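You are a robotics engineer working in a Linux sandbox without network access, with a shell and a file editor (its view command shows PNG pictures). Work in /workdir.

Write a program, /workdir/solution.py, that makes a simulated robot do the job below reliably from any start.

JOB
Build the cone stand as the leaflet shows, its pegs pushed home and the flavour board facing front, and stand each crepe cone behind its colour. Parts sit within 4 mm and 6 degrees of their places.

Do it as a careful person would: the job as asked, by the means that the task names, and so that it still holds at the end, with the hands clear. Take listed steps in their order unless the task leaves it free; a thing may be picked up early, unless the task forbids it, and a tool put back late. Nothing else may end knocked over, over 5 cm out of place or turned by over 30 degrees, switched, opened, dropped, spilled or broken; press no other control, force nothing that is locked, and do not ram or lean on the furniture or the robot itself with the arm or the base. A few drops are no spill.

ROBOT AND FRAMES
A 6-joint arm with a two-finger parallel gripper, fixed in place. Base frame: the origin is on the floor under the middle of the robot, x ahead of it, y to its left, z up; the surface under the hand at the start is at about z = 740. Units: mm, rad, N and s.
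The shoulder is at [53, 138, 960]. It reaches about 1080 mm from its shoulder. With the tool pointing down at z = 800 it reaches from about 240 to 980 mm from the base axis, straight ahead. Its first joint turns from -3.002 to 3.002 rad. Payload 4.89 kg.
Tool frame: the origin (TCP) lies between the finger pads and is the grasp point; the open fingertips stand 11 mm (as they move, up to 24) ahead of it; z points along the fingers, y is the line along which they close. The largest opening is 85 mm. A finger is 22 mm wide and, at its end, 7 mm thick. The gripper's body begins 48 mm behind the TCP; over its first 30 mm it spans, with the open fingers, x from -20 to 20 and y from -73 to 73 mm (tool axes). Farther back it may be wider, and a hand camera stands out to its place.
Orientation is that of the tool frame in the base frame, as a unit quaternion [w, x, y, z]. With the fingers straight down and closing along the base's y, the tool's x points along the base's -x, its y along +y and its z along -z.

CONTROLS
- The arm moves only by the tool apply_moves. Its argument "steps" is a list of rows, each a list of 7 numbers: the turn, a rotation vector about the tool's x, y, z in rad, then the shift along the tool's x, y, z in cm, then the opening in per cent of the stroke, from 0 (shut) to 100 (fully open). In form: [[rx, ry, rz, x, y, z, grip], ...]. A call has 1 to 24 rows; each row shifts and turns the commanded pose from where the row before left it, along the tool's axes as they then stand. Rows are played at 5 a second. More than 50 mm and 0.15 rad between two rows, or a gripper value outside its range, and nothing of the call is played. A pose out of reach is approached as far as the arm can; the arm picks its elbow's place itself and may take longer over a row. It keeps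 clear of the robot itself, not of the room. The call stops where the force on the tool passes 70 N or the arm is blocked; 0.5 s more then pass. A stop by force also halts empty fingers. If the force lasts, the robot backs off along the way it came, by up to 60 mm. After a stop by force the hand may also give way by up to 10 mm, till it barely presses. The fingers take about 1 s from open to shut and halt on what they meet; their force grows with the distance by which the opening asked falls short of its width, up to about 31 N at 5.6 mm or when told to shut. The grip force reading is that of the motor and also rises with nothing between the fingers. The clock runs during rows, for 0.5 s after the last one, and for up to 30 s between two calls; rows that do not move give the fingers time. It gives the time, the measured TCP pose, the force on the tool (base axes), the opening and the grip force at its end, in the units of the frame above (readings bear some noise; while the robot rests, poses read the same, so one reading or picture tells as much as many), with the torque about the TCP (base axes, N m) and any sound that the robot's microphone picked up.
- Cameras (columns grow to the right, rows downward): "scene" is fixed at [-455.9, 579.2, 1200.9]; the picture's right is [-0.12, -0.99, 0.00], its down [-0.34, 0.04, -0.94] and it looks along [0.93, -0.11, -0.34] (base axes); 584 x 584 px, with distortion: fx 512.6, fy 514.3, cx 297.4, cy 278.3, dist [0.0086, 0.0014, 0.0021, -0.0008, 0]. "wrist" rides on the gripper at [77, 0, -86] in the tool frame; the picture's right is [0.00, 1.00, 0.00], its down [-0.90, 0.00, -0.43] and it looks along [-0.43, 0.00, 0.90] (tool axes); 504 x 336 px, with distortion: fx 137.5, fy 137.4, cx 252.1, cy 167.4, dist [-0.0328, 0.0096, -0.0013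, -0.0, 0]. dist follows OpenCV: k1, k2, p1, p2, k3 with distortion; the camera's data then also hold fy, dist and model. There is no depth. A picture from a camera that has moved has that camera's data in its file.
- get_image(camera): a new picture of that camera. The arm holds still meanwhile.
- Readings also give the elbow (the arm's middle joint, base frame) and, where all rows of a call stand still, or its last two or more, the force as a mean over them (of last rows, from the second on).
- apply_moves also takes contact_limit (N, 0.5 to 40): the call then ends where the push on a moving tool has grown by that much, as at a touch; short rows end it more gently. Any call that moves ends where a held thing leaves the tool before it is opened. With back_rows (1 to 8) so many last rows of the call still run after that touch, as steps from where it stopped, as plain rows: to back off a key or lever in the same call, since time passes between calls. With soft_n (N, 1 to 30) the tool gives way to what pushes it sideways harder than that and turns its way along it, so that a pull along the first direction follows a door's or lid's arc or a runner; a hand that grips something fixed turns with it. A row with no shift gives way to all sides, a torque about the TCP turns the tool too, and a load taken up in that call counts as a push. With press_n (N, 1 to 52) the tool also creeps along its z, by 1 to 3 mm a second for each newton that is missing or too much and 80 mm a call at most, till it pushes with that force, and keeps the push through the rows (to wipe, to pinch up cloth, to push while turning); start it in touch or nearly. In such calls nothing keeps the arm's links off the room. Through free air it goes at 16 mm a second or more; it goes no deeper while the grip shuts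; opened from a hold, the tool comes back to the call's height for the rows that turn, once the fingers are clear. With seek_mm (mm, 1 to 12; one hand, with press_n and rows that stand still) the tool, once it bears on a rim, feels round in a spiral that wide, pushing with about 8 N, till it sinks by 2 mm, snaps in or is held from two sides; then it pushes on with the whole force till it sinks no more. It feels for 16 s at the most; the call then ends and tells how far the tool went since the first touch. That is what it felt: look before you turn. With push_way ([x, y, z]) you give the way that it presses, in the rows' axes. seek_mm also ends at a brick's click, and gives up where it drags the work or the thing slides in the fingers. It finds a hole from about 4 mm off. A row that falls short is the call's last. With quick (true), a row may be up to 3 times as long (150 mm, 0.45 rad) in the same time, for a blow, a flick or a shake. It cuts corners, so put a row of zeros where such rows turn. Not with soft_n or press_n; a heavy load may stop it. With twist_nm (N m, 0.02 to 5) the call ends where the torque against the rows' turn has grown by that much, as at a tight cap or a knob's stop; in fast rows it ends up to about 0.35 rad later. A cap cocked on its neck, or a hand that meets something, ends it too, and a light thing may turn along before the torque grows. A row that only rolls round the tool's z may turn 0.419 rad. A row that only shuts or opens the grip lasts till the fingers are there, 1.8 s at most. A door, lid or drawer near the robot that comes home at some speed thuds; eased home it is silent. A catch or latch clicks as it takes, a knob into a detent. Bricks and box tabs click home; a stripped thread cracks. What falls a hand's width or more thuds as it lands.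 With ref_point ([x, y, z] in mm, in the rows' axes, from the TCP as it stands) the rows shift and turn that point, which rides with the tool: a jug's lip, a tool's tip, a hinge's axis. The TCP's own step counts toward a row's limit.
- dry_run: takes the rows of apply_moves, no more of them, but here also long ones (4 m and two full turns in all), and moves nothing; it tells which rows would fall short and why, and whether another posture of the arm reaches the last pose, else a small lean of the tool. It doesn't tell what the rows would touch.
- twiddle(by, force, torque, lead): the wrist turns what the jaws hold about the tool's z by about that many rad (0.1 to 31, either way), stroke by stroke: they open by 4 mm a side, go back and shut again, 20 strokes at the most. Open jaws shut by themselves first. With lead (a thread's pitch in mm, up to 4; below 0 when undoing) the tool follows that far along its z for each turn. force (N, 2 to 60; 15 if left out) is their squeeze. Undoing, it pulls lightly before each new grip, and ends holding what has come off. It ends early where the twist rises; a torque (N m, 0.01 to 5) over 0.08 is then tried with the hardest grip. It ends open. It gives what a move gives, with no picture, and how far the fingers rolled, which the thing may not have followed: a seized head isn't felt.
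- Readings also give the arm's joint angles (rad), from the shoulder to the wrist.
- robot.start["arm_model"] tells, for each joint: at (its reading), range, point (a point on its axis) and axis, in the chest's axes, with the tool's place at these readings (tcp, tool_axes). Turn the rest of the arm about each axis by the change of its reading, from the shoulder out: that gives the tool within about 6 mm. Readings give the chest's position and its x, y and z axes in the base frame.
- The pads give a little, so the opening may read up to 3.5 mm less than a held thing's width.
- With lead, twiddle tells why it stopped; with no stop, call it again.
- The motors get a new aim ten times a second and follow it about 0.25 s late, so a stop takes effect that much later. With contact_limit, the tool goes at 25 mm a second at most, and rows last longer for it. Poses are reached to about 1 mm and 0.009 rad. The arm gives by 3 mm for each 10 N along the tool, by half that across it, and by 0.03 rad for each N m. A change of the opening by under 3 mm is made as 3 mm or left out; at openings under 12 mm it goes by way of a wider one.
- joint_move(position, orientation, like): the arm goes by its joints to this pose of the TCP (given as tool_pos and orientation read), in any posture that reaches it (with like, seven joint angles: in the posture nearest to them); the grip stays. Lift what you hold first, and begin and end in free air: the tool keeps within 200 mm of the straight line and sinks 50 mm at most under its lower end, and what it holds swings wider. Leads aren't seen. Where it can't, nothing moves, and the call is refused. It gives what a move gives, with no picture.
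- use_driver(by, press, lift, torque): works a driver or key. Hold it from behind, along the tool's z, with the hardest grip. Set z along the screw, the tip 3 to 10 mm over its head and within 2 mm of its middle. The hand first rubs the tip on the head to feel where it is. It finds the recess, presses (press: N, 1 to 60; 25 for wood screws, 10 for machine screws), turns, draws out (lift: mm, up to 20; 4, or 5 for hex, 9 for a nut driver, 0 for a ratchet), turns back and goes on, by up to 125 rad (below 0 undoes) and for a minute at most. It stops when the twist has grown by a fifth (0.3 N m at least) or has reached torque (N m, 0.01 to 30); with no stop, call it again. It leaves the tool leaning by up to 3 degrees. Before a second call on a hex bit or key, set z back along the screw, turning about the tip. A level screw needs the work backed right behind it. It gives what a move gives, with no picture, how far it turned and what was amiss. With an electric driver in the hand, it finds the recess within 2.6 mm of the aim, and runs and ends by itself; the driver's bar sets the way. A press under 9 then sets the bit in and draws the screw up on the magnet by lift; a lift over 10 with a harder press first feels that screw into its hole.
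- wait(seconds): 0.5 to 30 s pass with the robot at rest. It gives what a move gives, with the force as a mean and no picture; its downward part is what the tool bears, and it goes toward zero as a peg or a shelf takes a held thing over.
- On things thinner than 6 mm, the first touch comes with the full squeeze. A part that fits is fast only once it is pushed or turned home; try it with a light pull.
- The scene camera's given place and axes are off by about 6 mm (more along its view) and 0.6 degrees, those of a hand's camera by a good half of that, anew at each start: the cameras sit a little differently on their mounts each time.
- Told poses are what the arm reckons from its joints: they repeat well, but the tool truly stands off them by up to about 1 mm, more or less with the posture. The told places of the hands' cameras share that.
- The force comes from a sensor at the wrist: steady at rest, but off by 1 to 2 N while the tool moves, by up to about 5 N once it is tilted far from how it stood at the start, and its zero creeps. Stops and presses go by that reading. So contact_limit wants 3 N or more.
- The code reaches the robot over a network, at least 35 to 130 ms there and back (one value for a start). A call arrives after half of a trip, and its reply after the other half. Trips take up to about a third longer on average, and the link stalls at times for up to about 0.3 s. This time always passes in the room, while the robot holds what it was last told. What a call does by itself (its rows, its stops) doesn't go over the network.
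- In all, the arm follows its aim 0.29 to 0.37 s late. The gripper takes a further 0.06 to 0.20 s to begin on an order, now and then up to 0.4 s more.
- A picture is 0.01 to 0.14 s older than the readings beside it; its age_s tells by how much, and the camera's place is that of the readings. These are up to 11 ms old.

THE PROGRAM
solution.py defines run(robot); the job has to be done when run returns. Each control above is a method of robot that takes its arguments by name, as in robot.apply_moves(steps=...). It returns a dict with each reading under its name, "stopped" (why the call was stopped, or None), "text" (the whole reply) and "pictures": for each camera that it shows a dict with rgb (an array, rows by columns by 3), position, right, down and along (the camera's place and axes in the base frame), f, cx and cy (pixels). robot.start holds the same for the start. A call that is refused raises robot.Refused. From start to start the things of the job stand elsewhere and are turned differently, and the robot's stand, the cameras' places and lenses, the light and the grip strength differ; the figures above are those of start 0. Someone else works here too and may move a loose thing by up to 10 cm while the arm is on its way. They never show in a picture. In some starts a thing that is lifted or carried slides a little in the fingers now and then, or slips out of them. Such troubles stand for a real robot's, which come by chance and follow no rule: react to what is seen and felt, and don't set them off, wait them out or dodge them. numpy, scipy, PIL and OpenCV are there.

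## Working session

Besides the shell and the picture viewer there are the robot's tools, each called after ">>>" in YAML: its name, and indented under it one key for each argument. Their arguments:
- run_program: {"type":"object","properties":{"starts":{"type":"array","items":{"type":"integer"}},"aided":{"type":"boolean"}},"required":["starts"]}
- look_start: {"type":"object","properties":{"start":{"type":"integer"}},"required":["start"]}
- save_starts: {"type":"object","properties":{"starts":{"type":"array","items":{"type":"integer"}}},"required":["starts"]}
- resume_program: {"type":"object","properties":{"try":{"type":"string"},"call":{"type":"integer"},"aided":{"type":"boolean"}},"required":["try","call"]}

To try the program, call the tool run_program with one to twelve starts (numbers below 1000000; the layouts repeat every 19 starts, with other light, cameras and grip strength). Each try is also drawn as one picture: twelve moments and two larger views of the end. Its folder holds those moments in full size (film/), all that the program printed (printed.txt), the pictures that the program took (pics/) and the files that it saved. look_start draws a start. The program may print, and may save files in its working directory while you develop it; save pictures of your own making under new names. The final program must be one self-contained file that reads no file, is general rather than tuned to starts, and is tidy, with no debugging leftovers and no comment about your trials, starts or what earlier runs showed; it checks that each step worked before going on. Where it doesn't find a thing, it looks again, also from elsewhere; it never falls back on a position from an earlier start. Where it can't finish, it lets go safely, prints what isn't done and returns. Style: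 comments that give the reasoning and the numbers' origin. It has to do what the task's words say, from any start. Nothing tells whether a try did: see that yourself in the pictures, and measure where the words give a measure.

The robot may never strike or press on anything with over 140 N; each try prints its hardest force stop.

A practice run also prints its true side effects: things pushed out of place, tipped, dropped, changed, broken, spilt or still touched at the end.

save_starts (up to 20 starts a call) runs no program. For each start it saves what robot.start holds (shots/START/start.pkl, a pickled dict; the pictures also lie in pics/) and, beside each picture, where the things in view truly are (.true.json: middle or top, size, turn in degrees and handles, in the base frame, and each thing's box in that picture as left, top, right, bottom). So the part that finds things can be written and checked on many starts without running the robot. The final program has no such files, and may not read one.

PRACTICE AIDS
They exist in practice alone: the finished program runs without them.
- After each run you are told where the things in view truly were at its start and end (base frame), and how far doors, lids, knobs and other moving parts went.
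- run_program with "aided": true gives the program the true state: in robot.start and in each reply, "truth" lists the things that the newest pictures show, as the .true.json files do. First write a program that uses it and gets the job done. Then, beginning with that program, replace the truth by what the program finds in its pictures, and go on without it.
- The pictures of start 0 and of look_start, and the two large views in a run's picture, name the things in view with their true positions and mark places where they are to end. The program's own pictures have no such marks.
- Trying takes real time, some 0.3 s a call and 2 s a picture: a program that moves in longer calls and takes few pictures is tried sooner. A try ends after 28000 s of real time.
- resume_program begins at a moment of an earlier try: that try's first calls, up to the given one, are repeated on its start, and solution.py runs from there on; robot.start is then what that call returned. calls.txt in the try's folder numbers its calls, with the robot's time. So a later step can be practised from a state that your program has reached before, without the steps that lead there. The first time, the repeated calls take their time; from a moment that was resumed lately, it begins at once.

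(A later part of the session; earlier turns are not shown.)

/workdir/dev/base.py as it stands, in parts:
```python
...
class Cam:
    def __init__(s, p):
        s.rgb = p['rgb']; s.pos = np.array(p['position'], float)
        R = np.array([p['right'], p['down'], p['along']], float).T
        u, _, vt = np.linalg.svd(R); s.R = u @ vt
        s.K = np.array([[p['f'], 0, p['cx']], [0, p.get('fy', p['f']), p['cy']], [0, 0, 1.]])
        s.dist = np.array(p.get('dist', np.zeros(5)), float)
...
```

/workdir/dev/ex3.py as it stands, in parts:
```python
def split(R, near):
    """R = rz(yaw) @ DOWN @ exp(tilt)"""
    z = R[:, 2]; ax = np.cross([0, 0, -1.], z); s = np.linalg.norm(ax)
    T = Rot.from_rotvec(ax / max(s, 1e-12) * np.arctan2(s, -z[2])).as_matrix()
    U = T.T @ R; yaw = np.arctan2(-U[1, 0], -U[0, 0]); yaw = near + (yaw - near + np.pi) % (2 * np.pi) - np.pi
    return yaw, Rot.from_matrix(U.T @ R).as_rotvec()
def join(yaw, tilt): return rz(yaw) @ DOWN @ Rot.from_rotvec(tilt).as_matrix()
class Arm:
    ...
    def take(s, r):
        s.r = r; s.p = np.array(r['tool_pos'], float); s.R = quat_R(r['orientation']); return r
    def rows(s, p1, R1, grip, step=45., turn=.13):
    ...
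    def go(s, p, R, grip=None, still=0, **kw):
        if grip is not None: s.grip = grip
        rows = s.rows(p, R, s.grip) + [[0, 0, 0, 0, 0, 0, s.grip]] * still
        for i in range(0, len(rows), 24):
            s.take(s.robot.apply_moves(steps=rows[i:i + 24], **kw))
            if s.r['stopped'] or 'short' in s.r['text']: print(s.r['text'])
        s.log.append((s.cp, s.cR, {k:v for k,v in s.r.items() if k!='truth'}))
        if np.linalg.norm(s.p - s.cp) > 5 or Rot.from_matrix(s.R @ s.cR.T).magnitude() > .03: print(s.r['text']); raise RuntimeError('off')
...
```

```bash
cd /workdir; mkdir -p src; cat > src/a_geometry.py <<'EOF'
"""Builds the cone stand in the leaflet's order and fills it with the crepe cones.

Every part is found by its colours in the hand camera and then measured by fitting the edges
of its shape. Each part is measured again just before it is gripped, in the fingers, and
after it is let go. All places of the stand are reckoned from the plinth, whose board groove
marks the front. Units: mm, rad, N. Poses are 4 x 4 matrices.
"""
import itertools

import cv2
import numpy as np
from scipy.ndimage import gaussian_filter1d
from scipy.spatial.transform import Rotation

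UP = np.array([0., 0., 1.])


class Trouble(Exception):
    """A step has gone wrong in a way that calls for another attempt, or for stopping."""


# ------------------------------------------------------------------------------------ poses

def pose(place=(0, 0, 0), turn=(0, 0, 0)):
    """The pose with this origin and this rotation vector."""
    m = np.eye(4)
    m[:3, :3] = Rotation.from_rotvec(np.array(turn, float)).as_matrix()
    m[:3, 3] = place
    return m


def level(place, yaw=0.):
    return pose(place, (0, 0, yaw))


def inv(m):
    return np.linalg.inv(m)


def put(m, points):
    return np.asarray(points, float) @ m[:3, :3].T + m[:3, 3]


def shifted(m, by):
    """The pose moved along the base's axes."""
    return pose(by) @ m


def turn_of(m):
    return Rotation.from_matrix(m[:3, :3]).as_rotvec()


def yaw_of(m):
    return np.arctan2(m[1, 0], m[0, 0])


def lean_of(m):
    return np.arccos(np.clip(m[2, 2], -1, 1))


def wrap(angle):
    return (angle + np.pi) % (2 * np.pi) - np.pi


def heading(yaw):
    return np.array([np.cos(yaw), np.sin(yaw), 0.])


def norm(v, axis=None):
    return np.linalg.norm(v, axis=axis)


def blend(poses):
    """The mean of poses that lie close together."""
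    return pose(np.mean([m[:3, 3] for m in poses], 0),
                Rotation.from_matrix([m[:3, :3] for m in poses]).mean().as_rotvec())


# ----------------------------------------------------------------------------------- shapes

def oblong(x, y, length, width, cut=0.):
    """The outline of a rectangle round (x, y), with its corners cut off if asked."""
    a, b = length / 2, width / 2
    if cut:
        half = [(a - cut, -b), (a, cut - b), (a, b - cut), (a - cut, b)]
    else:
        half = [(a, -b), (a, b)]
    return np.vstack([half, -np.array(half)]) + (x, y)


def circle(x, y, radius, n=24):
    t = np.arange(n) * 2 * np.pi / n
    return np.c_[x + radius * np.cos(t), y + radius * np.sin(t)]


def spread(length, step):
    """Fractions along an edge, about a step apart and clear of its rounded ends."""
    n = max(1, int((length - 2) / step))
    return .5 + (np.arange(n) - (n - 1) / 2) * step / length


# Stands an outline drawn in (y, z) upright, with its thickness along x.
UPRIGHT = np.array([[0., 0, 1, 0], [1, 0, 0, 0], [0, 1, 0, 0], [0, 0, 0, 1]])


class Prism:
    """An outline with holes, drawn out from one height to another."""
    CELLS = 4  # per mm, in the raster that tells what is solid

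    def __init__(self, loops, low, high, frame=np.eye(4), top_only=False):
        self.loops = [np.array(loop, float) for loop in loops]
        self.frame, self.top_only = frame, top_only
        self.low = np.r_[self.loops[0].min(0), low]
        self.high = np.r_[self.loops[0].max(0), high]
        size = np.ceil((self.high - self.low)[:2] * self.CELLS).astype(int) + 2
        self.raster = np.zeros(size[::-1], np.uint8)
        for i, loop in enumerate(self.loops):
            corners = np.round((loop - self.low[:2]) * self.CELLS).astype(np.int32)
            cv2.fillPoly(self.raster, [corners], int(i == 0))

    def hides(self, points, eye):
        """Which of the points lie behind the prism as seen from the eye."""
        back = inv(self.frame)
        start = put(back, points)
        ray = put(back, eye) - start
        ray[abs(ray) < 1e-9] = 1e-9
        t0, t1 = (self.low - start) / ray, (self.high - start) / ray
        enter = np.maximum(np.minimum(t0, t1).max(1), 0)
        leave = np.minimum(np.maximum(t0, t1).min(1), 1)
        hit = enter < leave
        t = enter[hit, None] + (leave - enter)[hit, None] * np.linspace(.01, .99, 24)
        at = start[hit, None, :2] + t[..., None] * ray[hit, None, :2] - self.low[:2]
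        cell = np.round(at * self.CELLS).astype(int)
        hit[hit] = self.raster[cell[..., 1], cell[..., 0]].any(1)
        return hit

    def edges(self, step):
        """Points on the edges, each with the edge's direction and a way out of the solid."""
        rows = []
        low, high = self.low[2], self.high[2]
        for k, loop in enumerate(self.loops):
            side = np.roll(loop, -1, 0) - loop
            length = norm(side, 1)
            along = side / length[:, None]
            sense = np.sign(np.sum(loop[:, 0] * side[:, 1] - loop[:, 1] * side[:, 0]))
            out = (-sense if k else sense) * np.c_[along[:, 1], -along[:, 0]]
            for i, corner in enumerate(loop):
                for z, up in ((high, 1),) if self.top_only else ((high, 1), (low, -1)):
                    if length[i] > 2.5:
                        rows += [[*(corner + f * side[i]), z, *along[i], 0, *out[i], up]
                                 for f in spread(length[i], step)]
                if k == 0 and not self.top_only and out[i] @ out[i - 1] < .3:
                    rows += [[*corner, low + f * (high - low), 0, 0, 1, *(out[i] + out[i - 1]), 0]
                             for f in spread(high - low, step)]
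        rows = np.array(rows).reshape(-1, 3, 3) @ self.frame[:3, :3].T
        rows[:, 0] += self.frame[:3, 3]
        return rows


class Shape:
    """A part made of prisms. Its origin is the middle of its underside."""

    def __init__(self, *prisms, step=3.):
        self.prisms = prisms
        self.rows = np.vstack([p.edges(step) for p in prisms]) if step else None

    def edges(self, eye):
        return self.rows

    def hides(self, points, eye):
        return np.any([p.hides(points, eye) for p in self.prisms], 0)


class ConeShape:
    """A crepe cone, with its origin at its tip. Its outline depends on where the eye is."""
    RIM, RIM_RADIUS, SLEEVE, TOP = 128., 25.2, 103., 139.

    def radius(self, z):
        return np.interp(z, [0, self.SLEEVE, self.SLEEVE + 1, self.RIM],
                         [2.8, 21.8, 21.4, self.RIM_RADIUS])

    def ring(self, z, n, up):
        out = np.c_[circle(0, 0, 1, n), np.zeros(n)]
        return np.stack([out * self.radius(z) + z * UP, np.cross(UP, out), out + up * UP], 1)

    def edges(self, eye):
        rows = [self.ring(self.RIM, 48, 1), self.ring(self.SLEEVE, 36, 0)]
        slope = .184
        z = np.arange(4, self.RIM - 4, 3.)
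        # The line of sight grazes the flank where the flank's normal is square to it.
        grazing = (self.radius(0) + slope * eye[2]) / max(norm(eye[:2]), 1e-6)
        if abs(grazing) < .9:
            for side in (-1, 1):
                out = heading(np.arctan2(eye[1], eye[0]) + side * np.arccos(grazing))
                at = self.radius(z)[:, None] * out + z[:, None] * UP
                rows.append(np.stack(np.broadcast_arrays(at, UP + slope * out, 2 * out), 1))
        return np.vstack(rows)

    def hides(self, points, eye):
        ray = eye - points
        ray /= norm(ray, 1)[:, None]
        nearest = -(points[:, :2] * ray[:, :2]).sum(1) / ((ray[:, :2] ** 2).sum(1) + 1e-9)
        at_rim = (self.RIM - 1 - points[:, 2]) / np.where(abs(ray[:, 2]) < 1e-6, 1e-6, ray[:, 2])
        t = np.c_[at_rim, nearest[:, None] + np.linspace(-30, 30, 13)].clip(1, None)
        at = points[:, None] + t[..., None] * ray[:, None]
        inside = (at[..., 2] > 0) & (at[..., 2] < self.RIM)
        return (inside & (norm(at[..., :2], 2) < self.radius(at[..., 2]) - .3)).any(1)


# The kit's measures, from close pictures of its parts. In the plinth's frame x runs to the
# right and y to the back, as seen from the stand's front.
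PLINTH_TOP = 26.
GROOVE_DEPTH = 16.
CHEEK_X, CHEEK_Y, BOARD_Y = 112., 10., -76.
TENON_Y, TENON_HEIGHT = 37., 30.
SHOULDERS = (92., 132.)  # front and back, over the cheek's foot
SHELF_THICK = 12.
HOLE_PITCH = 68.
PEG_HEAD = (2.5, 18.5)  # its span along the peg's x; the shank points to -x
BOARD_HEIGHT = 58.


def cheek_outline():
    """The stepped outline of a cheek and the two peg holes in its tenons."""
    outline, holes = [(-70, 0), (70, 0)], []
    for y, z in ((TENON_Y, SHOULDERS[1]), (-TENON_Y, SHOULDERS[0])):
        top = z + TENON_HEIGHT
        outline += [(69.7 if y > 0 else 0, z), (y + 12.9, z), (y + 12.9, top - 3.2),
                    (y + 9.7, top), (y - 9.7, top), (y - 12.9, top - 3.2), (y - 12.9, z),
                    (0 if y > 0 else -69.7, z)]
        holes.append(oblong(y, z + 16.7, 11.5, 11.2))
    return [outline] + holes


PLINTH = Shape(Prism([oblong(0, 0, 280, 180), oblong(0, BOARD_Y, 180.9, 8.6)]
                     + [oblong(x, CHEEK_Y, 9.1, 139.9) for x in (-CHEEK_X, CHEEK_X)],
                     0, PLINTH_TOP, top_only=True), step=4.)
CHEEK = Shape(Prism(cheek_outline(), -4.3, 4.3, UPRIGHT))
SHELF = Shape(Prism([oblong(0, 0, 290, 55.9, 3)]
                    + [oblong(x, 0, 10.2, 27.4) for x in (-CHEEK_X, CHEEK_X)]
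                    + [circle(x, 0, 18.2) for x in (-HOLE_PITCH, 0, HOLE_PITCH)],
                    0, SHELF_THICK))
PEG = Shape(Prism([oblong(10.6, 0, 15, 15.8)], 0, 16),
            Prism([[(3.1, -4.3), (3.1, 4.3), (-11.2, 4.3), (-18, 2.6), (-18, -2.6), (-11.2, -4.3)]],
                  0, 7.6), step=1.5)
BOARD = Shape(Prism([oblong(0, 0, 180, 8)], 0, BOARD_HEIGHT))
RACK = Shape(Prism([oblong(0, 0, 96, 160)], 0, 20))
CONE = ConeShape()


def tip_reach(opening):
    """How far the fingertips stand ahead of the TCP: they swing on links of 57.5 mm, which
    gives the stated 11 mm when open and 24 mm when shut."""
    return np.sqrt(57.5 ** 2 - (opening / 2 - 5.7) ** 2) - 33


def hand_shape(opening):
    """The gripper in the tool's frame, grown by about 2 mm, to mask it in pictures."""
    half, tip = opening / 2, tip_reach(opening)
    prisms = [Prism([[(-45, -150), (45, -150), (45, -80), (22, -52), (-22, -52), (-45, -80)]],
                    -23, 23, UPRIGHT)]
    for side in (-1, 1):
        pad = [(half + 1, tip + 2), (half + 16, tip + 2), (half + 16, tip - 40),
               (half + 1, tip - 40)]
        links = [(half - 1, tip - 36), (half + 35, tip - 43), (75, -90), (0, -90), (3, -75)]
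        prisms += [Prism([np.array(pad) * (side, 1)], -13, 13, UPRIGHT),
                   Prism([np.array(links) * (side, 1)], -21, 21, UPRIGHT)]
    return Shape(*prisms, step=None)


class Thing:
    """A part with the pose at which it was last seen."""

    def __init__(self, name, shape, at):
        self.name, self.shape, self.at = name, shape, at

    @property
    def place(self):
        return self.at[:3, 3]
EOF
cat > src/b_vision.py <<'EOF'


# --------------------------------------------------------------------------------- pictures

def tool_pose(reading):
    w, x, y, z = reading["orientation"]
    return pose(reading["tool_pos"], Rotation.from_quat([x, y, z, w]).as_rotvec())


class Mount:
    """Where the hand camera sits on the tool: as told, and the error of that."""

    def __init__(self):
        self.samples = []
        self.told = np.eye(4)
        self.error = np.eye(4)

    def learn(self, tool, camera):
        # The tool's orientation is read to three decimals only, so several are averaged.
        if len(self.samples) < 12:
            self.samples.append(inv(tool) @ camera)
            self.told = blend(self.samples)


class View:
    """One picture of the hand camera with all that is needed to project into it."""
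    hands = {}

    def __init__(self, picture, reading, mount):
        self.rgb = np.asarray(picture["rgb"], np.float32)
        self.mount = mount
        axes = np.array([picture["right"], picture["down"], picture["along"]], float).T
        self.told = pose(picture["position"], Rotation.from_matrix(axes).as_rotvec())
        mount.learn(tool_pose(reading), self.told)
        self.focus = np.array([picture["f"], picture.get("fy", picture["f"])])
        # The told centre counts from the picture's corner, indices from a pixel's middle.
        self.centre = np.array([picture["cx"], picture["cy"]]) - .5
        self.dist = np.array(picture.get("dist", np.zeros(5)), float)
        opening = int(round(np.clip(reading["width"], 0, 85)))
        if opening not in View.hands:
            View.hands[opening] = hand_shape(opening)
        self.hand = View.hands[opening]
        self.layers = None

    @property
    def camera(self):
        return self.told @ self.mount.error

    @property
    def tool(self):
        return self.told @ inv(self.mount.told)

    @property
    def eye(self):
        return self.camera[:3, 3]

    def pixels(self, points, camera=None):
        """Projects base-frame points; those behind or far beside the lens land outside."""
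        local = put(inv(self.camera if camera is None else camera), points)
        depth = np.maximum(local[..., 2], 1e-3)
        x, y = (local[..., 0] / depth).clip(-4, 4), (local[..., 1] / depth).clip(-4, 4)
        k1, k2, p1, p2, k3 = self.dist
        r2 = x * x + y * y
        gain = 1 + r2 * (k1 + r2 * (k2 + r2 * k3))
        bent = np.stack([x * gain + 2 * p1 * x * y + p2 * (r2 + 2 * x * x),
                         y * gain + p1 * (r2 + 2 * y * y) + 2 * p2 * x * y], -1)
        return np.where(local[..., 2:] > 10, bent * self.focus + self.centre, -99.)

    def shows(self, points, things=(), margin=6):
        """Which points are in the picture and hidden neither by the hand nor by the things."""
        uv = self.pixels(points)
        size = np.array(self.rgb.shape[1::-1])
        seen = ((uv > margin) & (uv < size - margin)).all(1)
        for shape, at in [(self.hand, self.tool)] + [(t.shape, t.at) for t in things]:
            if seen.any():
                back = inv(at)
                seen[seen] = ~shape.hides(put(back, points[seen]), put(back, self.eye))
        return seen

    def colours(self):
        """Maps of how well each pixel fits each material, and of where the hand is not.

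        Colours are log ratios taken against the green table in the same picture, which
        cancels the exposure and the colour cast."""
        if self.layers is None:
            log = np.log(cv2.GaussianBlur(self.rgb, (0, 0), .6) + 4)
            red, blue, light = log[..., 0] - log[..., 1], log[..., 2] - log[..., 1], log[..., 1]
            table = (red < -.08) & (blue < -.1) & (light > np.percentile(light, 90) - 1.2)
            if table.sum() > 1500:
                self.mount.green = [np.median(c[table]) for c in (red, blue, light)]
            red, blue, light = (c - g for c, g in zip((red, blue, light), self.mount.green))

            def over(value, low, high):
                return np.clip((value - low) / (high - low), 0, 1)

            wood = over(red, .22, .34) * over(red, .9, .7) * over(blue, .03, -.05)
            self.layers = {
                "free": self.unhidden(),
                "green": over(red, .24, .14) * over(blue, .25, .15) * over(light, -1.6, -1.1),
                "wood": wood * over(light, -1.5, -1),
                "pale": wood * over(light, -.15, .15),
                "walnut": (over(red, .28, .37) * over(blue, -.16, -.06) * over(light, .25, .05)
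                           * over(light, -1.3, -.9)),
                "white": (over(red, .08, .16) * over(red, .42, .34) * over(blue, -.06, .04)
                          * over(blue, .4, .3) * over(light, -.1, .3)),
                "blue": over(blue - red, .25, .5) * over(blue, .15, .35),
                "tint": np.dstack([red, blue, light])}
        return self.layers

    def unhidden(self):
        rows, columns = self.rgb.shape[:2]
        grid = np.stack(np.meshgrid(np.arange(1.5, columns, 4), np.arange(1.5, rows, 4)), -1)
        flat = (grid.reshape(-1, 2) - self.centre) / self.focus
        r2 = (flat ** 2).sum(1, keepdims=True)
        flat /= 1 + r2 * (self.dist[0] + r2 * self.dist[1])
        mount = self.mount.told @ self.mount.error
        far = put(mount, np.c_[flat, np.ones(len(flat))] * 300)
        free = ~self.hand.hides(far, mount[:3, 3]).reshape(grid.shape[:2])
        free = cv2.erode(free.astype(np.float32), np.ones((3, 3)))
        return cv2.resize(free, (columns, rows))

    def sample(self, layer, points):
        uv = self.pixels(points).astype(np.float32)
        if uv.ndim == 2:
            return self.sample(layer, np.asarray(points)[None])[0]
        return cv2.remap(self.colours()[layer], uv[..., 0], uv[..., 1], cv2.INTER_LINEAR)

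    def edges_near(self, points, directions, reach):
        """For points on a shape's edges: the picture's best edge within reach (pixels) of
        each, the normal along which it was sought, and how much it can be trusted."""
        uv = self.pixels(points)
        along = self.pixels(points + .5 * directions) - uv
        along /= norm(along, 1)[:, None] + 1e-9
        normal = np.c_[-along[:, 1], along[:, 0]]
        steps = np.arange(-reach - 2, reach + 2.01, .25)
        strip = (uv[:, None, None] + steps[:, None, None] * normal[:, None, None]
                 + np.array([-1., 0, 1])[:, None] * along[:, None, None])
        strip = strip.reshape(len(uv), -1, 2).astype(np.float32)
        profile = cv2.remap(self.rgb, strip[..., 0], strip[..., 1], cv2.INTER_CUBIC)
        profile = profile.reshape(len(uv), len(steps), 3, 3).mean(2)
        slope = 4 * norm(gaussian_filter1d(profile, 1.8, axis=1, order=1), 2)
        peak = np.zeros_like(slope)
        peak[:, 1:-1] = (slope[:, 1:-1] >= slope[:, :-2]) & (slope[:, 1:-1] > slope[:, 2:])
        # Near edges are preferred, lest a strong neighbour take the place of a weak one.
        merit = (peak * (abs(steps) <= reach) * np.minimum(slope, 45)
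                 * np.exp(-.5 * (steps / (.6 * reach)) ** 2))
        i, k = np.arange(len(uv)), merit.argmax(1).clip(1, len(steps) - 2)
        left, mid, right = slope[i, k - 1], slope[i, k], slope[i, k + 1]
        between = (.5 * (left - right) / np.minimum(left - 2 * mid + right, -1e-6)).clip(-1, 1)
        # The grain makes slopes of about 5 grey levels a pixel.
        trust = np.where(merit.max(1) > 0, ((mid - 6) / 20).clip(0, 1), 0)
        return uv + (steps[k] + .25 * between)[:, None] * normal, normal, trust


# ---------------------------------------------------------------------------- fitting edges

# How far each kind of fit may move a pose: mm along, then rad about, the thing's own axes.
ON_TABLE = (8, 8, 0, 0, 0, .15)
COARSE, FINE = (5, 4, 3, 2, 1.5, 1.5), (2.5, 1.5, 1.5)


def match(view, thing, others, reach):
    """The thing's visible edge points in its own frame, and what the picture shows there."""
    rows = thing.shape.edges(put(inv(thing.at), view.eye))
    seen = view.shows(put(thing.at, rows[:, 0] + .45 * rows[:, 2]),
                      [thing] + [t for t in others if t is not thing])
    rows = rows[seen]
    if not len(rows):
        return None
    found = view.edges_near(put(thing.at, rows[:, 0]), rows[:, 1] @ thing.at[:3, :3].T, reach)
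    return (rows[:, 0], *found)


def solve(misses, trust, start, leeway, reach):
    """One robust Gauss-Newton step for misses(x), held toward x = 0 by the leeway."""
    leeway = np.asarray(leeway, float)
    free = np.flatnonzero(leeway)
    miss = misses(start)
    slopes = np.stack([(misses(start + 1e-4 * np.eye(len(start))[i]) - miss) / 1e-4
                       for i in free], 1)
    pull = leeway[free] ** -2
    step = np.zeros(len(free))
    for _ in range(8):
        weight = trust / (1 + ((miss + slopes @ step) / (.25 * reach)) ** 2)
        step = np.linalg.solve(slopes.T @ (slopes * weight[:, None]) + np.diag(pull),
                               -slopes.T @ (weight * miss) - pull * start[free])
    result = start.copy()
    result[free] += step
    return result


def agreement(thing, views, others=()):
    """The share of the thing's visible edge points that have an edge within 0.7 pixel."""
    hits = []
    for view in views:
        found = match(view, thing, others, 1.5)
        if found:
            points, uv, normal, trust = found
            miss = ((view.pixels(put(thing.at, points)) - uv) * normal).sum(1)
            hits.append((abs(miss) < .7) & (trust > .15))
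    return float(np.concatenate(hits).mean()) if sum(map(len, hits)) > 15 else 0.


def fit(thing, views, others=(), leeway=ON_TABLE, reaches=COARSE, pivot=(0, 0, 0)):
    """Moves the thing's pose, about a pivot of its own, till its edges lie on the pictures'."""
    frame, back = thing.at @ pose(pivot), inv(pose(pivot))
    x = np.zeros(6)
    for reach in reaches:
        found = [(view, match(view, thing, others, reach)) for view in views]
        found = [(view, *f) for view, f in found if f]
        if not found:
            return 0.

        def misses(x):
            at = frame @ pose(x[:3], x[3:]) @ back
            return np.concatenate([((view.pixels(put(at, points)) - uv) * normal).sum(1)
                                   for view, points, uv, normal, _ in found])

        x = solve(misses, np.concatenate([f[4] for f in found]), x, leeway, reach)
        thing.at = frame @ pose(x[:3], x[3:]) @ back
    return agreement(thing, views, others)


def calibrate(mount, views, things, others):
    """Finds the camera's true mount and the table's height from flat things that were seen
    with the hand turned and tilted in several ways. Returns the change of that height."""
    error, starts = mount.error, [t.at for t in things]
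    # The mount is told to about 4 mm and 0.007 rad, the table's height to a few mm.
    leeway = [5] * 3 + [.01] * 3 + [3] + [10, 10, .1] * len(things)

    def unpack(x):
        return (error @ pose(x[:3], x[3:6]),
                [at @ level((dx, dy, x[6]), turn)
                 for at, (dx, dy, turn) in zip(starts, x[7:].reshape(-1, 3))])

    x = np.zeros(len(leeway))
    for reach in (7, 7, 6, 5, 4, 3, 2, 1.5, 1.5):
        found = [(view, i, match(view, thing, others, reach))
                 for view in views for i, thing in enumerate(things)]
        found = [(view, i, *f) for view, i, f in found if f]

        def misses(x):
            trial, ats = unpack(x)
            return np.concatenate([
                ((view.pixels(put(ats[i], points), view.told @ trial) - uv) * normal).sum(1)
                for view, i, points, uv, normal, _ in found])

        x = solve(misses, np.concatenate([f[5] for f in found]), x, leeway, reach)
        mount.error, ats = unpack(x)
        for thing, at in zip(things, ats):
            thing.at = at
    return x[6]


# ------------------------------------------------------------------------ finding by colour

def patch(length, width, x=0., y=0.):
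    return [oblong(x, y, length, width)]


def border(length, width, gap, depth, x=0., y=0.):
    return [oblong(x, y, length + 2 * (gap + depth), width + 2 * (gap + depth)),
            oblong(x, y, length + 2 * gap, width + 2 * gap)]


def ring(inner, outer):
    return [circle(0, 0, outer), circle(0, 0, inner)]


def cheek_signs():
    signs = [(z, "wood", .5, patch(6, 130)) for z in (40, 75)]
    for z, y, length in ((SHOULDERS[0], -60, 18), (SHOULDERS[0], -12, 20), (122, -TENON_Y, 20),
                         (SHOULDERS[1], 12, 20), (SHOULDERS[1], 60, 18), (162, TENON_Y, 20)):
        signs += [(z, "pale", .25, patch(6, length, 0, y)),
                  (z, "pale", -.25, [oblong(0, y, 26, length), oblong(0, y, 14, length)])]
    return signs


class Kind:
    """How a kind of part is known from above. Each sign is a height over the part's foot, a
    material, a weight and the area in which that material is wanted (or, below 0, not)."""

    def __init__(self, name, shape, foot, cell, turns, symmetry, apart, least, signs):
        self.name, self.shape, self.foot, self.cell = name, shape, foot, cell
        self.yaws = np.arange(turns) * 2 * np.pi / symmetry / turns
        self.apart, self.least, self.signs = apart, least, signs
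        self.radius = max(norm(s[3][0], 1).max() for s in signs)


SHELF_HOLES = [circle(x, 0, 17) for x in (-HOLE_PITCH, 0, HOLE_PITCH)]
KINDS = {kind.name: kind for kind in (
    Kind("plinth", PLINTH, 0, 4, 60, 2, 150, .45,
         [(PLINTH_TOP, "walnut", 1, patch(276, 176)),
          (PLINTH_TOP, "walnut", -.7, border(280, 180, 4, 14))]),
    Kind("shelf", SHELF, 0, 3, 90, 2, 50, .45,
         [(SHELF_THICK, "pale", 1, patch(286, 52) + SHELF_HOLES),
          (SHELF_THICK, "pale", -.6, border(290, 56, 2, 10))]
         + [(SHELF_THICK, "pale", -.2, [circle(x, 0, 13)]) for x in (-HOLE_PITCH, 0, HOLE_PITCH)]),
    Kind("cheek", CHEEK, 4, 2, 120, 1, 30, 1.3, cheek_signs()),
    Kind("board", BOARD, 4, 2, 90, 2, 100, .35,
         [(BOARD_HEIGHT, "white", 1, patch(176, 6)),
          (BOARD_HEIGHT, "white", -.6, patch(176, 14, 0, 18)),
          (BOARD_HEIGHT, "white", -.6, patch(176, 14, 0, -18)),
          (BOARD_HEIGHT, "white", -.3, border(180, 8, 3, 12)),
          (25, "green", -1, patch(170, 5))]),
    Kind("peg", PEG, 0, 1.5, 36, 1, 22, .45,
         [(15, "blue", .5, patch(14, 14, 10.5)), (7, "blue", .5, patch(17, 7, -8)),
          (10, "green", .5, border(37, 16, 10, 8)), (10, "white", -1, border(37, 16, 10, 8)),
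          (7, "blue", -.6, [oblong(-11, 0, 20, 22), oblong(-9.5, 0, 17, 12)]),
          (10, "blue", -1, border(37, 16, 8, 12))]),
    Kind("cone", CONE, 5, 2, 1, 1, 45, .6,
         [(CONE.TOP - 6, "white", .7, [circle(0, 0, 8)]), (CONE.RIM, "wood", 1, ring(21, 25)),
          (CONE.RIM, "white", -.7, ring(20, 25)), (CONE.RIM, "wood", -.3, ring(29, 35)),
          (CONE.RIM - 30, "green", -1, [circle(0, 0, 18)])]))}


def find(kind, views, floor, centre, radius, count, yaws=None):
    """The best-looking places for a kind of part that stands on the height floor, within a
    square round centre: a list of (score, thing), the best first."""
    cell = kind.cell
    half = int((radius + kind.radius) / cell) + 1
    axis = np.arange(-half, half + 1) * cell
    grid = np.stack(np.meshgrid(centre[0] + axis, centre[1] + axis, [0.]), -1)[:, :, 0]
    n = cv2.getOptimalDFTSize(len(axis))
    size = int(kind.radius / cell) + 2
    layers = {}
    for z, material in {sign[:2] for sign in kind.signs}:
        points = grid + (floor + kind.foot + z) * UP
        total, weights = 0., 1e-3
        for view in views:
            # Steep views count most: in them things hide each other least.
            ray = view.eye - points
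            weight = view.sample("free", points) * (ray[..., 2] / norm(ray, 2)).clip(0) ** 6
            total, weights = total + weight * view.sample(material, points), weights + weight
        layers[z, material] = np.fft.rfft2((total / weights).astype(np.float32), (n, n))
    best = np.full((n, n), -9, np.float32)
    best_yaw = np.zeros((n, n), np.float32)
    for yaw in kind.yaws if yaws is None else yaws:
        masks = {key: np.zeros((2 * size + 1,) * 2, np.float32) for key in layers}
        for z, material, weight, loops in kind.signs:
            mask = np.zeros((2 * size + 1,) * 2, np.uint8)
            # The mask is drawn mirrored, as a product of spectra is a convolution.
            corners = [(size - loop @ level(0, yaw)[:2, :2].T / cell) * 16 for loop in loops]
            cv2.fillPoly(mask, [c.round().astype(np.int32) for c in corners], 255, cv2.LINE_AA, 4)
            masks[z, material] += weight * mask.astype(np.float32) / mask.sum()
        spectrum = sum(layers[key] * np.fft.rfft2(masks[key], (n, n)) for key in layers)
        score = np.roll(np.fft.irfft2(spectrum, (n, n)), (-size, -size), (0, 1))
        best_yaw[score > best] = yaw
        best = np.maximum(best, score)
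    best = best[:len(axis), :len(axis)]
    best[abs(grid[..., :2] - centre[:2]).max(2) > radius] = -9
    found = []
    while len(found) < count and best.max() > kind.least:
        i = np.unravel_index(best.argmax(), best.shape)
        at = level(grid[i] + (floor + kind.foot) * UP, float(best_yaw[i]))
        found.append((float(best[i]), Thing(kind.name, kind.shape, at)))
        best[norm(grid - grid[i], 2) < kind.apart] = -9
    return found
EOF
cat > dev/lib.py <<'EOF'
import pickle, time, glob, sys
for f in ('a_geometry','b_vision'): exec(compile(open(f'/workdir/src/{f}.py').read(),f,'exec'))
np.set_printoptions(suppress=True,precision=2,linewidth=200)
def truth_of(L):
    tr={}
    for l in L:
        for t in l[2]['truth']: tr[t['name'],tuple(t['centre'])]=t
    return list(tr.values())
def draw(view,things,f=3,others=None):
    im=cv2.resize(view.rgb[...,::-1].astype(np.uint8),None,fx=f,fy=f,interpolation=cv2.INTER_CUBIC)
    for t in things:
        m=match(view,t,others or things,1.5)
        if m:
            for p in view.pixels(put(t.at,m[0])): cv2.circle(im,tuple(np.round((p*f+(f-1)/2)*8).astype(int)),7,(255,0,255),-1,8,3)
    return im
EOF
cat > dev/t1.py <<'EOF'
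exec(open('/workdir/dev/lib.py').read())
N={'plinth':1,'shelf':2,'cheek':2,'board':1,'peg':4,'cone':6}
def kn(n): return 'shelf' if 'shelf' in n else n.split()[-1]
for s in map(int,sys.argv[2:]):
    L=pickle.load(open(glob.glob(f'runs/{sys.argv[1]}_start{s}/log.pkl')[0],'rb')); tr=truth_of(L); m=Mount()
    V=[View(l[2]['pictures']['wrist'],l[1],m) for l in L if l[0]=='survey']; C=[View(l[2]['pictures']['wrist'],l[1],m) for l in L if l[0]=='cal']
    t0=time.time(); F={k:find(KINDS[k],V,740,np.array([480,400]),620,N[k]) for k in('plinth','shelf')}
    pl=F['plinth'][0][1]; sh=[t for _,t in F['shelf']]
    a=Thing('p',PLINTH,pl.at); b=Thing('p',PLINTH,pl.at@level(0,np.pi)); qa,qb=fit(a,C[1:2]),fit(b,C[1:2]); pl.at=(a if qa>qb else b).at
    dz=calibrate(m,C+V[1:3],[pl]+sh,[])
    print(s,'flip',round(qa,2),round(qb,2),'he',m.error[:3,3],turn_of(m.error)*1000,'dz %.2f'%dz,np.array([agreement(pl,[v]) for v in C]),pl.place,np.degrees(yaw_of(pl.at)).round(1))
    for v in V+C: v.layers=None
    for k in N:
        t1=time.time(); f=find(KINDS[k],V,740,np.array([480,400]),620,N[k]+1); out=[]
        for sc,t in f:
            T=min([x for x in tr if kn(x['name'])==k],key=lambda x:norm(t.place[:2]-x['centre'][:2]))
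            dy=np.degrees(wrap(yaw_of(t.at)-np.radians(T['yaw']))); 
            if k in('plinth','shelf','board'): dy=(dy+90)%180-90
            out.append('%.2f/%.0f/%.0f'%(sc,norm(t.place[:2]-T['centre'][:2]),dy if k!='cone' else 0))
        print('   ',k,' '.join(out),'%.0fs'%(time.time()-t1),end=';')
    print()
EOF
python3 dev/t1.py 006 0 1 5 6
```

```text
0 flip 0.51 0.4 he [-0.07 -1.72 -6.01] [ 1.   11.13  0.88] dz -1.46 [0.99 0.92 0.98] [595.08 458.52 738.54] 132.1
    plinth 0.86/2/0 1s;    shelf 0.71/2/-0 0.61/2/1 1s;    cheek 1.65/1/-1 1.47/216/-100 1.47/225/-100 9s;    board 0.66/2/-0 0.58/726/66 3s;    peg 1.29/2/-1 1.26/2/-5 1.25/1/-3 1.15/2/-4 0.93/20/-171 8s;    cone 1.50/2/0 1.49/2/0 1.41/1/0 1.40/1/0 1.40/3/0 1.36/1/0 0.69/499/0 3s;
1 flip 0.73 0.97 he [-0.98 -1.34 -0.16] [3.02 2.18 8.04] dz 0.78 [0.97 0.98 0.95] [621.82 493.02 740.78] -44.6
    plinth 0.86/2/0 1s;    shelf 0.82/1/-1 0.80/1/-1 1s;    cheek 1.90/1/-1 1.89/1/-1 1.31/72/179 7s;    board 0.86/1/-1 3s;    peg 1.29/3/3 1.28/2/4 1.17/3/-1 0.99/3/3 0.91/20/164 8s;    cone 1.50/2/0 1.47/1/0 1.43/1/0 1.40/1/0 1.28/2/0 1.28/2/0 0.72/451/0 3s;
5 flip 0.52 0.72 he [ 1.36 -2.81 -3.81] [ 5.2  -2.05 -3.11] dz -1.00 [0.82 0.77 0.78] [526.38 524.81 739.  ] -53.9
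    plinth 0.89/1/-0 1s;    shelf 0.80/1/-1 0.79/1/-1 1s;    cheek 2.02/2/-1 1.93/2/-1 1.64/30/179 11s;    board 0.83/3/1 0.39/692/-85 3s;    peg 1.25/2/-5 1.14/2/4 1.10/1/-0 1.00/2/-7 0.92/20/-175 8s;    cone 1.47/3/0 1.38/2/0 1.35/2/0 1.31/1/0 1.31/2/0 1.27/1/0 0.74/472/0 3s;
6 flip 0.62 0.86 he [-0.68  3.68  0.99] [-1.81 -2.48  0.46] dz -0.37 [0.89 0.86 0.83] [467.52 443.84 739.63] -31.8
    plinth 0.88/1/-1 1s;    shelf 0.83/1/-1 0.81/2/-1 1s;    cheek 1.98/1/0 1.98/1/0 1.49/31/180 10s;    board 0.84/2/0 4s;    peg 1.29/3/-0 1.26/0/6 1.05/1/-4 0.99/1/-1 0.93/20/-160 10s;    cone 1.51/1/0 1.46/1/0 1.42/1/0 1.41/1/0 1.37/1/0 1.32/1/0 0.73/493/0 3s;
```

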